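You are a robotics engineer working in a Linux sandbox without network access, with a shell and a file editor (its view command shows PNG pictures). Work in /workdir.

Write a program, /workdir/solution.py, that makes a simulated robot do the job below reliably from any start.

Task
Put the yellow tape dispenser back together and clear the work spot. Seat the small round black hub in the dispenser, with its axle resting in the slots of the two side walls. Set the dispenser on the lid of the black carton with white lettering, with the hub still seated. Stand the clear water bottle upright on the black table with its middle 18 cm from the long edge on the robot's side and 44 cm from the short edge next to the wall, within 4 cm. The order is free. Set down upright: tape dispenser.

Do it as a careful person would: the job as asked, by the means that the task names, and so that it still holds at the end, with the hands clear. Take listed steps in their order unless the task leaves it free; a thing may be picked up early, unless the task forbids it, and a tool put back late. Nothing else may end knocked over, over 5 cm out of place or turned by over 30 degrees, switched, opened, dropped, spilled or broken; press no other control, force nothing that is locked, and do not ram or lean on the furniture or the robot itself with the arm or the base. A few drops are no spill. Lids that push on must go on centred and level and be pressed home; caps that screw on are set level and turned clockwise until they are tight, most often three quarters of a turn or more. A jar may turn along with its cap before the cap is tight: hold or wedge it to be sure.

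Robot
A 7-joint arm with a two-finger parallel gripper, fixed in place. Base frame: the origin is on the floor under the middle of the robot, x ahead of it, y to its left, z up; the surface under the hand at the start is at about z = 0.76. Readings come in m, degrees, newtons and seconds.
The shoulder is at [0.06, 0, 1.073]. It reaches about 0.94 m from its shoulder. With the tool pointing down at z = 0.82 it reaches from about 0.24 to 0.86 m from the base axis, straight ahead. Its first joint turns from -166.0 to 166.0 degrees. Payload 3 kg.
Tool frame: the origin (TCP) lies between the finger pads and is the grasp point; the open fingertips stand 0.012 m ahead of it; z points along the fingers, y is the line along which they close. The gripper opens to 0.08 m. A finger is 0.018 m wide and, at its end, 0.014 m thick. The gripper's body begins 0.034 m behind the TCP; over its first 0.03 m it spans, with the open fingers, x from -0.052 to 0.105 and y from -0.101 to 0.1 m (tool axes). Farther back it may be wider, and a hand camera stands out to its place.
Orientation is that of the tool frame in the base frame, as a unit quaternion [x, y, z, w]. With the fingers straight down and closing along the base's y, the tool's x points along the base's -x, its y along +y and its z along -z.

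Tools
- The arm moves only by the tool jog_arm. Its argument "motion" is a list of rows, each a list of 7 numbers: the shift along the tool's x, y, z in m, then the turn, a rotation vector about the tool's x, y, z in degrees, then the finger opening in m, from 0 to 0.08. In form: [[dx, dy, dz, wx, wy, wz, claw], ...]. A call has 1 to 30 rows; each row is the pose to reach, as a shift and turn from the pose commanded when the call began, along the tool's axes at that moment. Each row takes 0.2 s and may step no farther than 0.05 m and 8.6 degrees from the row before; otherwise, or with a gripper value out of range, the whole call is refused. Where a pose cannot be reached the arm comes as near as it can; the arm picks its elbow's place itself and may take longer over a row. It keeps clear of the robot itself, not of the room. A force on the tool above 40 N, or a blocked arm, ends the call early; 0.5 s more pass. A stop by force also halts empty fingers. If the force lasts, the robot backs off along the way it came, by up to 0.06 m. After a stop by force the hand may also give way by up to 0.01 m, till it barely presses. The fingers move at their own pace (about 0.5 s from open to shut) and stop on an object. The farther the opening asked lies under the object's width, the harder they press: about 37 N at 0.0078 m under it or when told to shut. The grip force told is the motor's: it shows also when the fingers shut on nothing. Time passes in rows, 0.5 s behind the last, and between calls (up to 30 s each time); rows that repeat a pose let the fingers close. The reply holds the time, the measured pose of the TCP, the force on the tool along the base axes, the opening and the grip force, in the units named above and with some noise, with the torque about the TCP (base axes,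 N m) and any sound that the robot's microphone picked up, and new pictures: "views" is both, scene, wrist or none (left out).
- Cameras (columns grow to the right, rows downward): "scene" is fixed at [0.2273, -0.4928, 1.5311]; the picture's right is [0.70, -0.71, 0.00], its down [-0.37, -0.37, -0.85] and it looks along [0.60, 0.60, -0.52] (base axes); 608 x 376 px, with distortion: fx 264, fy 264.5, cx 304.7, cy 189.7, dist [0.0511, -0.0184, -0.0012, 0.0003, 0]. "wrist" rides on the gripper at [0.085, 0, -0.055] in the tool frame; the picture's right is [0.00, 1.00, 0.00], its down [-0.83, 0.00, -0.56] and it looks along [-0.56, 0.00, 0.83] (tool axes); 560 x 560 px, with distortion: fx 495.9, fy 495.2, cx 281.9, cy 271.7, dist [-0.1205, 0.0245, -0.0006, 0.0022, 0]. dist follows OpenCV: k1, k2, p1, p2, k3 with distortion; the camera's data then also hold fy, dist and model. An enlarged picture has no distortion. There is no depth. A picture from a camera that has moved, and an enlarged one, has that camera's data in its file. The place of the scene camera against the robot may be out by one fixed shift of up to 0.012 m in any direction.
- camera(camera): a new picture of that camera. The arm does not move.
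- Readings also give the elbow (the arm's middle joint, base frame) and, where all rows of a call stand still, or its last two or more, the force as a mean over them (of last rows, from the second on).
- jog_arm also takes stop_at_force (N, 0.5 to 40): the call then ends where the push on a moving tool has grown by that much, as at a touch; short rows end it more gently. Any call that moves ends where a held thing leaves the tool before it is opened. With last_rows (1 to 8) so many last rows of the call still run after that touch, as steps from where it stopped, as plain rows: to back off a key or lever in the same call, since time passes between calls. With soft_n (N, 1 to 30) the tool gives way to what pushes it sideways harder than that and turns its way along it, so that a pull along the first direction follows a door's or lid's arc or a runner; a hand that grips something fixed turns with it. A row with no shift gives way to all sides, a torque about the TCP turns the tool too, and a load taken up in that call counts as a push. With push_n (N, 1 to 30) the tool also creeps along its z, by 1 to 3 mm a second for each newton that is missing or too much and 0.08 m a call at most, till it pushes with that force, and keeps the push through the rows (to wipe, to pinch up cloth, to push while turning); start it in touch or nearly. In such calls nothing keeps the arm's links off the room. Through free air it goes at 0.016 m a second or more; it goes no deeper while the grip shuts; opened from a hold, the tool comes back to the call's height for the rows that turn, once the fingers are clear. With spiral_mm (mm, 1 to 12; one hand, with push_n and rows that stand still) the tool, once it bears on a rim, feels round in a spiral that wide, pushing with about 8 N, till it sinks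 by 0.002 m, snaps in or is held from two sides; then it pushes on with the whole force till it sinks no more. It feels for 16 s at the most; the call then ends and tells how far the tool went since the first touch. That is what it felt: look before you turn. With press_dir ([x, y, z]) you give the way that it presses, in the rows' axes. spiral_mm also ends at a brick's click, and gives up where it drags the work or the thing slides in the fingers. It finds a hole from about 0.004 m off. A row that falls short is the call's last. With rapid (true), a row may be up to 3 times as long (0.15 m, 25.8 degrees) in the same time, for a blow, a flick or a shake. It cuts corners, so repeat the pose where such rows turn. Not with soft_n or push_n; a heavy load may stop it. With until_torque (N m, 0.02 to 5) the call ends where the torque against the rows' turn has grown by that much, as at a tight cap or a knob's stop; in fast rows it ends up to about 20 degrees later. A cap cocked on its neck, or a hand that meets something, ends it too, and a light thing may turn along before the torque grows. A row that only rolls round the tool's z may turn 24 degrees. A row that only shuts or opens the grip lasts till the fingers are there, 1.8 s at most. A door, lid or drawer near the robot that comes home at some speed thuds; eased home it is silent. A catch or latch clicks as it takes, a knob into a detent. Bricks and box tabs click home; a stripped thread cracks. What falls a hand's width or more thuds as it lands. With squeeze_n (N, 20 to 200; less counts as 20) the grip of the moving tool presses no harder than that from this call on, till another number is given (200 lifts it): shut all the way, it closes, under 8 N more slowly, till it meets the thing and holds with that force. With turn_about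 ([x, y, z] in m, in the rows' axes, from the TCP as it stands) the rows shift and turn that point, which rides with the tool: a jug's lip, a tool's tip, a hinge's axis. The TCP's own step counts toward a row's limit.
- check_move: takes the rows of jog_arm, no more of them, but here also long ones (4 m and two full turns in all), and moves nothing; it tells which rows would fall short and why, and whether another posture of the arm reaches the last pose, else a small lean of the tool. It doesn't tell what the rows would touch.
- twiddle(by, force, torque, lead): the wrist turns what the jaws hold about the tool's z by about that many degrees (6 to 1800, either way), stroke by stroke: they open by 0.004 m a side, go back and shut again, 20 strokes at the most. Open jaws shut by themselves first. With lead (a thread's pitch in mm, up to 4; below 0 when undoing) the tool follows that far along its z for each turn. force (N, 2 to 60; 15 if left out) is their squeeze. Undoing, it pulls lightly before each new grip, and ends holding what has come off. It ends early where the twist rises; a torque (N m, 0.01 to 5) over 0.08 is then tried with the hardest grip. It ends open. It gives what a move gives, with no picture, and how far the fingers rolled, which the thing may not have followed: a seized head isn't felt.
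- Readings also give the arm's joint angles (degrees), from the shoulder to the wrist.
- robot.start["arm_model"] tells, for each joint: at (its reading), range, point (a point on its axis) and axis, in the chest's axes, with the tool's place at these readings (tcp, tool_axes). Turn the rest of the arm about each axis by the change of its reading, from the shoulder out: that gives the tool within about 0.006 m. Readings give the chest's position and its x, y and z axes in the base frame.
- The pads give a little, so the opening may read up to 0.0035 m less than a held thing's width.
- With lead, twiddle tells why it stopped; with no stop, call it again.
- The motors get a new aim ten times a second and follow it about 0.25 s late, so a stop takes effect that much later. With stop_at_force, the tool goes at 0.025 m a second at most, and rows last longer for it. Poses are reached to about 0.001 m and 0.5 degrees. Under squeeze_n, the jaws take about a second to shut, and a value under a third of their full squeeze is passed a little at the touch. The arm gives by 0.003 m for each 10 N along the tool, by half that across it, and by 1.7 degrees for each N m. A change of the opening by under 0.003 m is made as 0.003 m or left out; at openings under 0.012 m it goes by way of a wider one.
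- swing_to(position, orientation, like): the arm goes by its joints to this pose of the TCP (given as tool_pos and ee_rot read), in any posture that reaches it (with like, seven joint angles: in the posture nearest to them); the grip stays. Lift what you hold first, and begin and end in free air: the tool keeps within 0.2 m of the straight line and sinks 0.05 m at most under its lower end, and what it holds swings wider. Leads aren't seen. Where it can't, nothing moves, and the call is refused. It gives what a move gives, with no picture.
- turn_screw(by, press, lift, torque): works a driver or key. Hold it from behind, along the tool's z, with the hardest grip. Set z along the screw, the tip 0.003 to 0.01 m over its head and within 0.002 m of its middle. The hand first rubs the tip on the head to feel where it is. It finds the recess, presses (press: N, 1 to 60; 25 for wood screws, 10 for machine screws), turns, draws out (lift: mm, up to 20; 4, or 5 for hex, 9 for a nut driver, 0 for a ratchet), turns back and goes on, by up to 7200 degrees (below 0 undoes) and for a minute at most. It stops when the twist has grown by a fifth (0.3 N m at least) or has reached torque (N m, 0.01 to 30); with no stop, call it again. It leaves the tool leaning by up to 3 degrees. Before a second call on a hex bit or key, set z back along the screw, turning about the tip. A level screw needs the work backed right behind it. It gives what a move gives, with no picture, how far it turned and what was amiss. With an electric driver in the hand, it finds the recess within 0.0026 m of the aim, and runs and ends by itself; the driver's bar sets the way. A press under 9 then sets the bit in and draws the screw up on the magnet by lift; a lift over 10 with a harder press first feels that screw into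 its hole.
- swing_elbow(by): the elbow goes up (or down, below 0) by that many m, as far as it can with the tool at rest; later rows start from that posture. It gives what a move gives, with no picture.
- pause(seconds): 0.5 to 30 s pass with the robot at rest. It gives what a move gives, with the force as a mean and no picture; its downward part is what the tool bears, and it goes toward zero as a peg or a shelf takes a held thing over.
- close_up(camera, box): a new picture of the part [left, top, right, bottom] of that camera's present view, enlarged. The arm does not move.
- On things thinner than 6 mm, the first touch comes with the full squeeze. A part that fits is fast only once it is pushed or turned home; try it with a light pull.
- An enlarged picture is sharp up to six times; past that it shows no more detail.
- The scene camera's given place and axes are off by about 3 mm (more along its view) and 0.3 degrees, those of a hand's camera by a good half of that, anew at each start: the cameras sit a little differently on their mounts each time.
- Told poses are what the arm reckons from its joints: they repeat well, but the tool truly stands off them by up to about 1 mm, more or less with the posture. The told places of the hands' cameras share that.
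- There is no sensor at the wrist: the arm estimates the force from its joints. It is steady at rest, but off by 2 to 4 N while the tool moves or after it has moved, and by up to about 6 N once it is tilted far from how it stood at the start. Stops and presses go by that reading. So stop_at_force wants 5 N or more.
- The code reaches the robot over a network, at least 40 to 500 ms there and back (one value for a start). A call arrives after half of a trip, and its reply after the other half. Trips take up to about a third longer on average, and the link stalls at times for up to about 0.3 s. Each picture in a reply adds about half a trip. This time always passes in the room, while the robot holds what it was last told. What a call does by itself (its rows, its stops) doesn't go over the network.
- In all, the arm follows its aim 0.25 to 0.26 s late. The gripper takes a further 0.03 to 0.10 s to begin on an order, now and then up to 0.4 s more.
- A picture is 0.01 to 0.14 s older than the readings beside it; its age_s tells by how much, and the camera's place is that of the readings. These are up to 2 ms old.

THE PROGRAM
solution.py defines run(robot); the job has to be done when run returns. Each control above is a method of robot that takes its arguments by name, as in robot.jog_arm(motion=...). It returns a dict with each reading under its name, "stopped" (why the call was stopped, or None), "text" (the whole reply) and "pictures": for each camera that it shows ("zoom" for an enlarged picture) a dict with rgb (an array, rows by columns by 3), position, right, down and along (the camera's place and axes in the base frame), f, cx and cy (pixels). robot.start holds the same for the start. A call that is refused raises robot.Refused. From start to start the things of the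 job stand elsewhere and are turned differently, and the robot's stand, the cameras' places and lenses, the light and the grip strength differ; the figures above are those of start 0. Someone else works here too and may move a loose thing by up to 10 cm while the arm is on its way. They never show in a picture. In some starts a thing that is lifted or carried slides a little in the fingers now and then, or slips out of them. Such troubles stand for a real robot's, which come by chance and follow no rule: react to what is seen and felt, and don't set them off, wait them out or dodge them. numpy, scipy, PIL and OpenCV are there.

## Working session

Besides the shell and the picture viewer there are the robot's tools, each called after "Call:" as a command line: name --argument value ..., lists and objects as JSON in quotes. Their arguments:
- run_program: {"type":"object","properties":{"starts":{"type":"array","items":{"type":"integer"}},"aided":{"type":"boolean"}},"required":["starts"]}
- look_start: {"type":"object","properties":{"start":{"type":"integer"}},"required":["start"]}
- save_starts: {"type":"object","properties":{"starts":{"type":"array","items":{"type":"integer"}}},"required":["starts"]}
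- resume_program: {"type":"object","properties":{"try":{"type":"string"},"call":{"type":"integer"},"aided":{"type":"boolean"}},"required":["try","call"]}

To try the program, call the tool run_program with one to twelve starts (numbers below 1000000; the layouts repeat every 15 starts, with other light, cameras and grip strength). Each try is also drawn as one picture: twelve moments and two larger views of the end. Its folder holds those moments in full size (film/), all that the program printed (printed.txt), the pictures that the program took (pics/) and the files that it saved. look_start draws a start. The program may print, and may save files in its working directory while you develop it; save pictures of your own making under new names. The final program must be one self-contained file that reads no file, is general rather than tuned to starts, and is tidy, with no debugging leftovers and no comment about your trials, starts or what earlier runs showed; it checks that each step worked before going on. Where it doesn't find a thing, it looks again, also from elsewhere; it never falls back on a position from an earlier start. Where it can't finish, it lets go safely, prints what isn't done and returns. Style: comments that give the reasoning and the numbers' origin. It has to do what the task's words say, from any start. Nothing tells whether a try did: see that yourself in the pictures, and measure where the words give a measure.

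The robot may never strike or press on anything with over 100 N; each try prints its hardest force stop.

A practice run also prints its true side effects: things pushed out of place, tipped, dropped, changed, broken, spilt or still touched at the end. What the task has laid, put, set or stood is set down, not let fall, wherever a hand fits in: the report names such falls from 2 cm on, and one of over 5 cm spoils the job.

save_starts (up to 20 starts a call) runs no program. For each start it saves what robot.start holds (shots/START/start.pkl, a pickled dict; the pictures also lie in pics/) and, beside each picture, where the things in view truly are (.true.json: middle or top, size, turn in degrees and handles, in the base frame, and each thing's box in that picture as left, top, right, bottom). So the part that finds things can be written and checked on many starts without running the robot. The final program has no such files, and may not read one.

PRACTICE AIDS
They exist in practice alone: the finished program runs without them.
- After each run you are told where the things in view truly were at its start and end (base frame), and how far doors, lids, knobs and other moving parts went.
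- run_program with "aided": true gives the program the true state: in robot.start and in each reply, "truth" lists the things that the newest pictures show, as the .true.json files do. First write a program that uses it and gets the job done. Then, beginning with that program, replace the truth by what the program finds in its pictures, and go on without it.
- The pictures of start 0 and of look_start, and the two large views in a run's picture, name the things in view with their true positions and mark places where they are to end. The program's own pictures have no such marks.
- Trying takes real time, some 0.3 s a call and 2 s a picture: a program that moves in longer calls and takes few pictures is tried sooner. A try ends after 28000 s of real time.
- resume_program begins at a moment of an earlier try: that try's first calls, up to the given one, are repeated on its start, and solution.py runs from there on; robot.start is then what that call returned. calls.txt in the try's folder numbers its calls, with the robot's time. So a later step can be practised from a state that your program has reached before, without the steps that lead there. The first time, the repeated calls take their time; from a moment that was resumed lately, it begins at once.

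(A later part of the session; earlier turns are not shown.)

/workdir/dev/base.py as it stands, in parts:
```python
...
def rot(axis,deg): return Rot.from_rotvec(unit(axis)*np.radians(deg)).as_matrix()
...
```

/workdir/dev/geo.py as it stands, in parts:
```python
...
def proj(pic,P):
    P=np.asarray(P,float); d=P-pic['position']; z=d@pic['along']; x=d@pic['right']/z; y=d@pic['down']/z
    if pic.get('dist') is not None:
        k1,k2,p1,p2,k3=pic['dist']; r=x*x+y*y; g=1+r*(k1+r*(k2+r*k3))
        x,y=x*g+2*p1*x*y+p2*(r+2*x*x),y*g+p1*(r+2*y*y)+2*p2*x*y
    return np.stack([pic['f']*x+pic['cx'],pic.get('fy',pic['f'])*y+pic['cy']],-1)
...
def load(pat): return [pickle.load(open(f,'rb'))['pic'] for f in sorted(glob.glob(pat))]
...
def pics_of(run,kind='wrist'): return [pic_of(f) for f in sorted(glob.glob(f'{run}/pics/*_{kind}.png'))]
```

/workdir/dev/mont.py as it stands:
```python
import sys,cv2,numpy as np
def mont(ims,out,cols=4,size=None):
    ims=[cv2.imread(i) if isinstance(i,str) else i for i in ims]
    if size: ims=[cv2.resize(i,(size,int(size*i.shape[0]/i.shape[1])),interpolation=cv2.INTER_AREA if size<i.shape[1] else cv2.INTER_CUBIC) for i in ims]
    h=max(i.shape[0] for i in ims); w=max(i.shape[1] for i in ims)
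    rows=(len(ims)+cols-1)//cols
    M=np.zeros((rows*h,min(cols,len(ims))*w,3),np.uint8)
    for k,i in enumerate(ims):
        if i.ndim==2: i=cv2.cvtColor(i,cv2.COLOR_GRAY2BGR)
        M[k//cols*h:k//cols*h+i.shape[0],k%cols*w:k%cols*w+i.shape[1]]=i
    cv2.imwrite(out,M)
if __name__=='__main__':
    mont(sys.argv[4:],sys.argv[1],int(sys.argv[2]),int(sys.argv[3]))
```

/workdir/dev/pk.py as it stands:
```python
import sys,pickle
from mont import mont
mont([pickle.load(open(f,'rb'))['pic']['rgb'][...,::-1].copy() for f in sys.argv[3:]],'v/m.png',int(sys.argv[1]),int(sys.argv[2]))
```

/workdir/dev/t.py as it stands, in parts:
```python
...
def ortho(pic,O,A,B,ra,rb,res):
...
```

View /workdir/v/m.png

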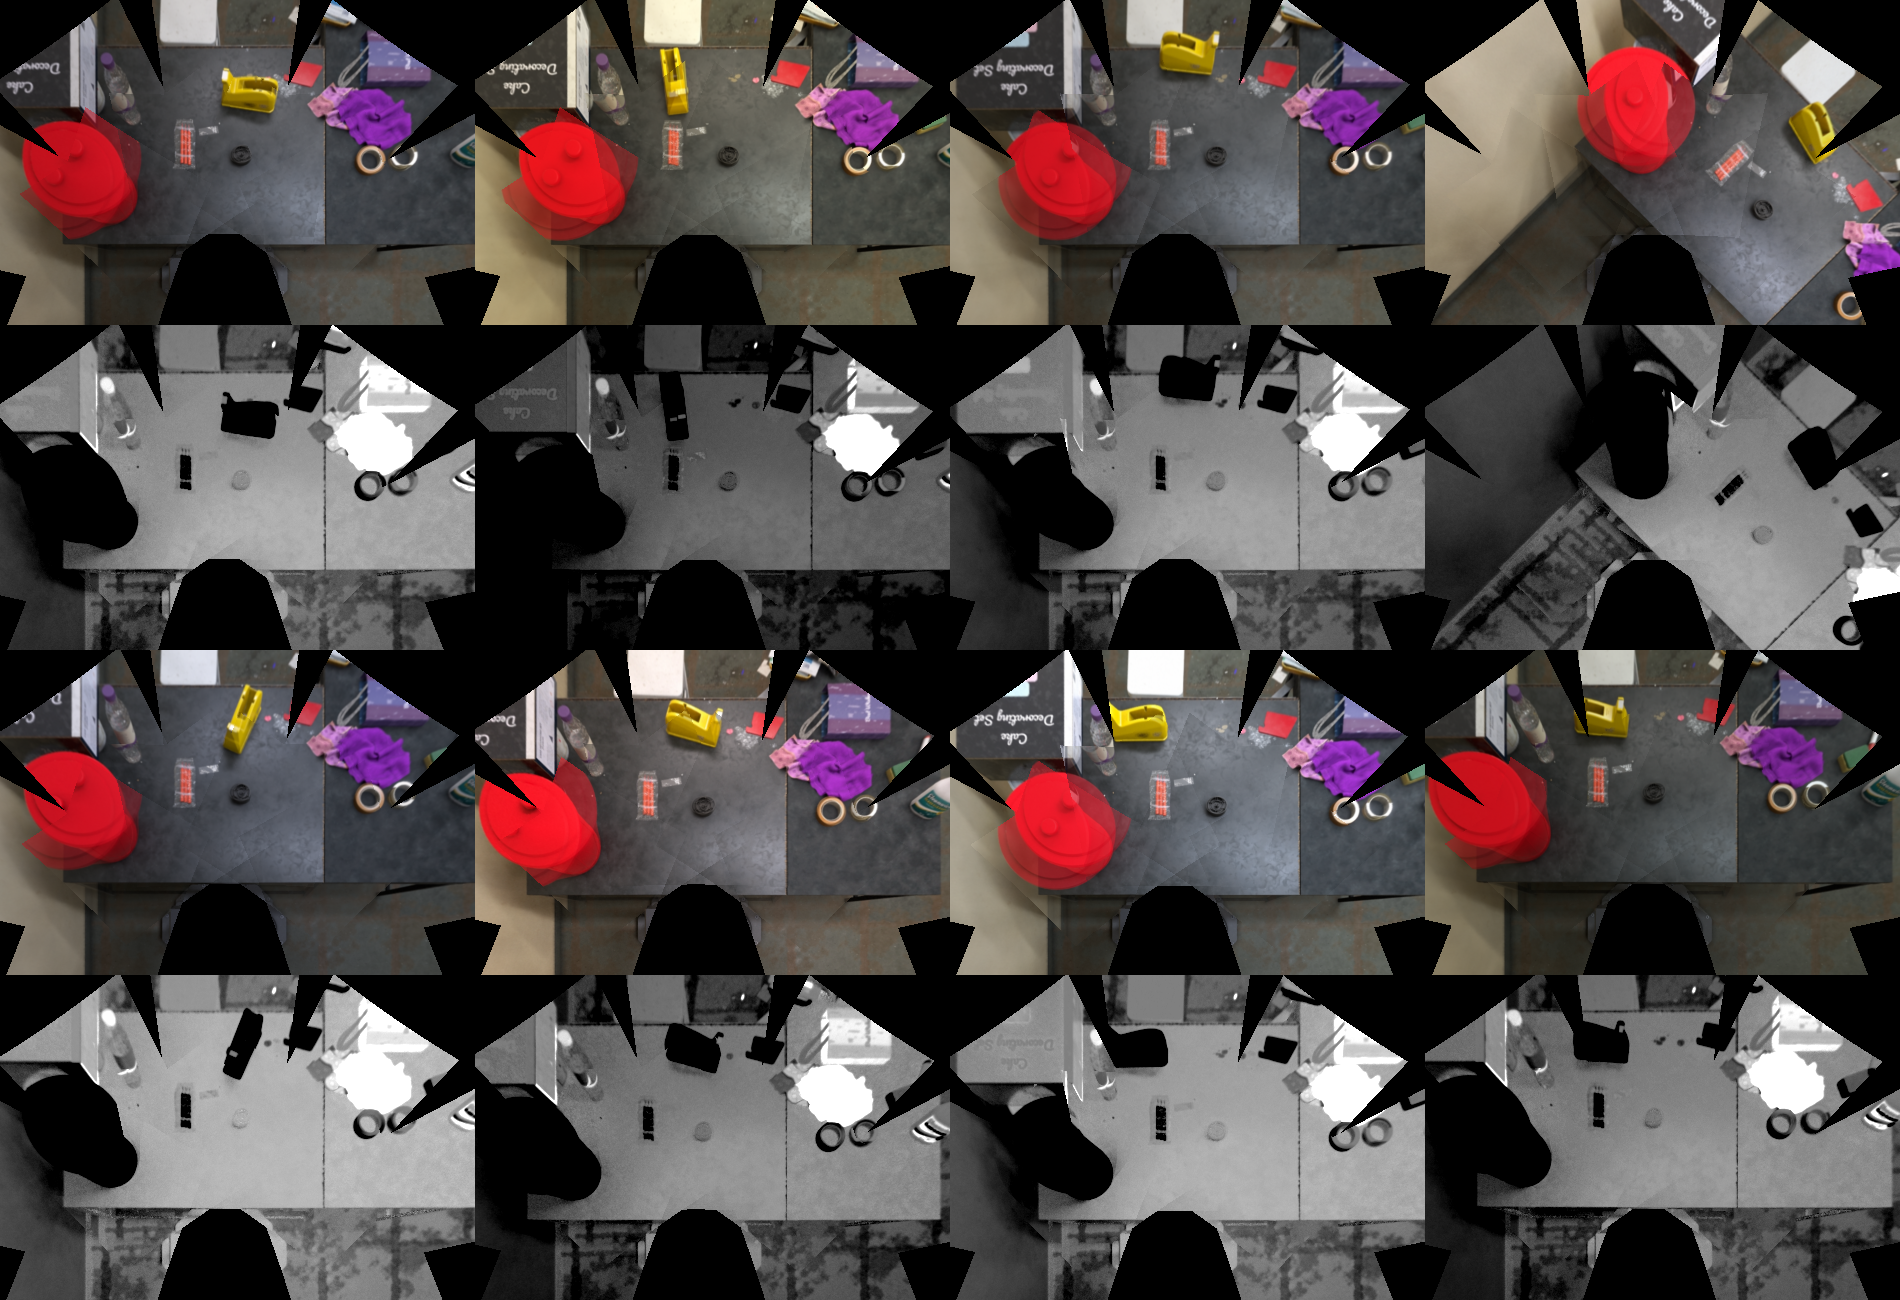

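```bash
cd /workdir && cat > dev/t2.py <<'E'
from geo import *
import pickle
for s in range(15,23):
    P=pics_of(f'runs/013_start{s}'); T=pickle.load(open(f'runs/013_start{s}/T.pkl','rb'))
    h=np.array(T['tape hub']['centre']); A=rot(Z,T['tape hub']['yaw']-120); W=lambda x,y,z:A@np.array([x-0.565,y+0.065,0])+[h[0],h[1],z]
    def col(p,Q,r=4):
        u,v=proj(p,Q).round().astype(int)
        return np.median(p['rgb'][v-r:v+r+1,u-r:u+r+1].reshape(-1,3),0).astype(int) if 5<u<555 and 5<v<555 else None
    allp=np.vstack([p['rgb'][::6,::6].reshape(-1,3) for p in P[:6]]).astype(float)+3; L=np.log(allp); ch=L[:,[0,2]]-L[:,1:2]
    k=(allp.mean(1)>45)&(allp.mean(1)<130); H,e1,e2=np.histogram2d(*ch[k].T,bins=60,range=[[-.6,.6]]*2); H=cv2.GaussianBlur(H,(0,0),1); i,j=np.unravel_index(H.argmax(),H.shape); g=np.exp([-e1[i]-.01,0,-e2[j]-.01])
    f=np.median(np.vstack([p['rgb'][520:555,2:14].reshape(-1,3) for p in P[:6]]),0)
    c=lambda *a:None if col(*a) is None else (col(*a)*g).astype(int)
    print(s,g.round(2),'fing',(f*g).astype(int),'table',c(P[6],h+[0.06,0.0,-.02]),'pink',c(P[8],W(.78,.545,1.034)),'blue',c(P[8],W(.734,.545,1.034)),'cap',c(P[8],W(.722,.361,.998)),'wall',c(P[9],W(.2,.68,.76)),'yel',c(P[7],np.array(T['tape dispenser']['centre'])+[0,0,-.02]))
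E
python3 dev/t2.py; python3 dev/pk.py 4 450 runs/008_start0/*.pkl runs/010_start0/*.pkl; ls runs/008_start0/*.pkl runs/010_start0/*.pkl | xargs -n1 basename | tr '\n' ' '
```

```text
15 [1.03 1.   0.93] fing [122 116 100] table [86 85 82] pink [211 163 168] blue [168 185 189] cap [105  74 111] wall [72 61 41] yel [143 112   0]
16 [0.99 1.   1.09] fing [144 138 120] table [83 83 80] pink [246 196 208] blue [199 221 231] cap [121  87 133] wall [102  89  64] yel [247 212   1]
17 [1.03 1.   0.97] fing [120 113  98] table [81 81 79] pink [234 182 191] blue [188 206 213] cap [118  84 129] wall [83 70 50] yel [180 146   0]
18 [0.99 1.   0.99] fing [138 134 121] table [93 96 96] pink [252 219 236] blue [220 246 252] cap [137 100 156] wall [93 81 60] yel [175 146   0]
19 [1.05 1.   0.9 ] fing [126 120 105] table [94 94 94] pink None blue None cap None wall [79 68 50] yel [190 158  19]
20 [0.99 1.   0.97] fing [139 130 114] table [101  99  97] pink None blue None cap None wall [99 84 61] yel [207 168   0]
21 [1.05 1.   0.93] fing [158 149 132] table [106 105 104] pink [268 224 231] blue [232 249 237] cap [145 104 154] wall [89 77 55] yel [181 145   0]
22 [1.05 1.   0.99] fing [115 108  94] table [69 67 65] pink None blue None cap None wall [74 63 45] yel [133 103   0]
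00_pre.pkl 01_pre.pkl 02_at.pkl 03_held.pkl 04_held.pkl 05_over.pkl 06_over.pkl 07_over.pkl 08_in.pkl 09_in.pkl 10_in.pkl 11_in.pkl 12_in.pkl 13_open.pkl 14_after.pkl 00_pre.pkl 01_pre.pkl 02_shut.pkl 03_lifted.pkl 04_z.pkl 05_pre.pkl 06_pre.pkl 07_shut.pkl 08_lifted.pkl 09_z.pkl 10_pre.pkl 11_pre.pkl 12_shut.pkl 13_lifted.pkl 14_z.pkl 15_pre.pkl 16_pre.pkl 17_shut.pkl 18_lifted.pkl 19_z.pkl 
```

View /workdir/v/m.png

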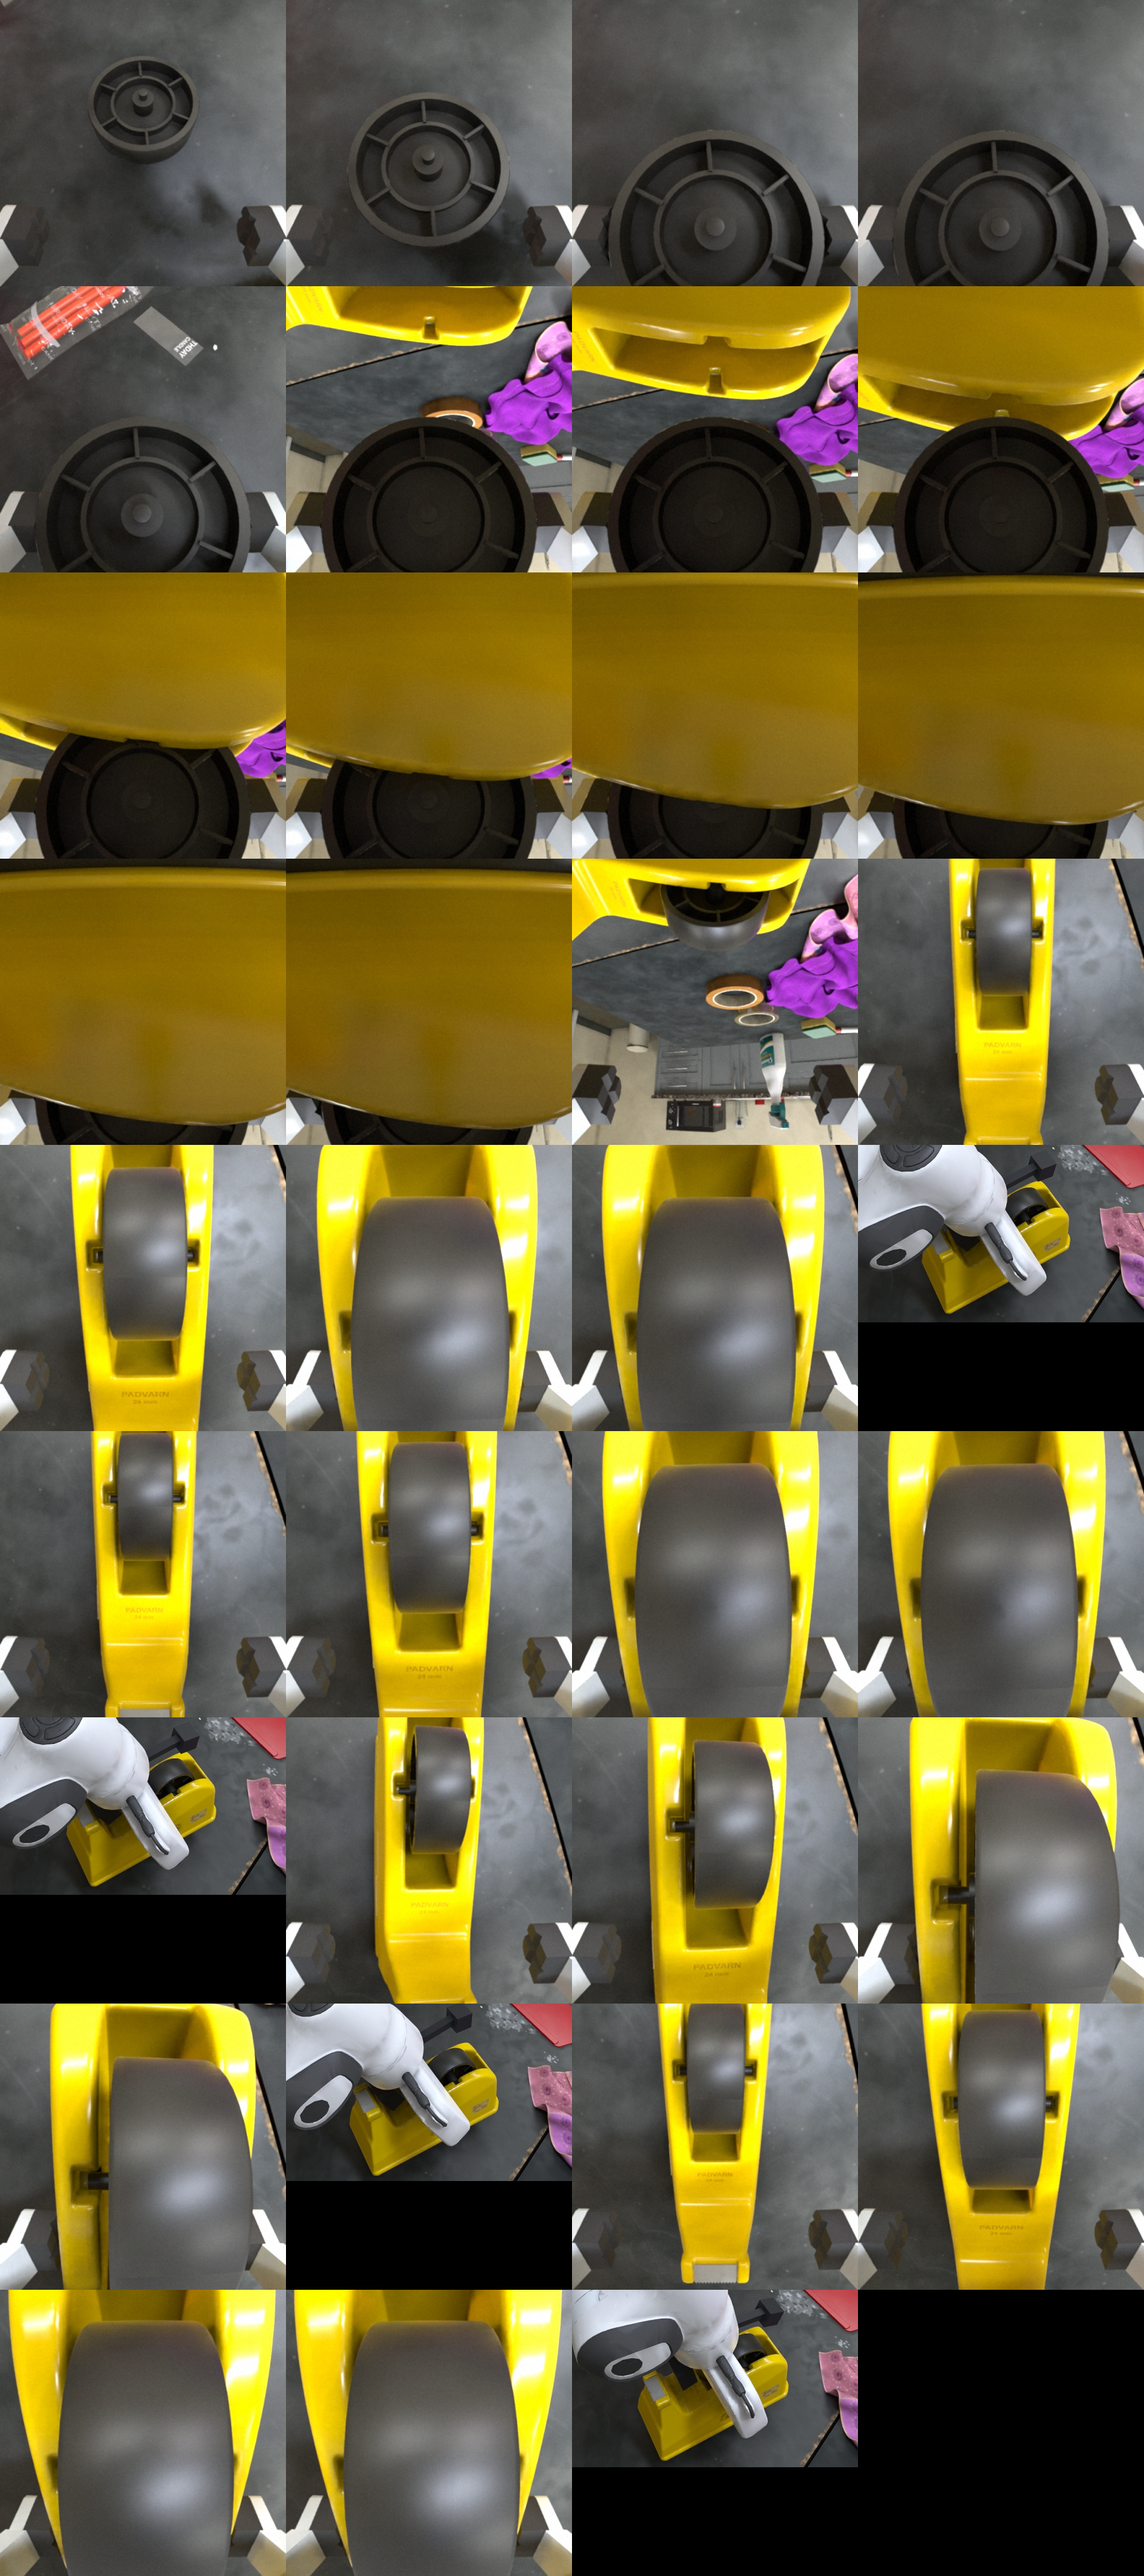

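```bash
cd /workdir && cat > dev/t2.py <<'E'
from geo import *
from t import ortho
from mont import mont
ims=[]
for s,dy in ((15,0),(17,-.1),(21,-.1),(16,-.05)):
    P=pics_of(f'runs/013_start{s}'); ims.append(ortho(P[8],np.array([0.719,0.548+dy,1.034]),X,Y,(-0.17,0.17),(-0.17,0.17),0.0005))
mont(ims,'v/m.png',2)
E
python3 dev/t2.py
```

```text
(no output)
```

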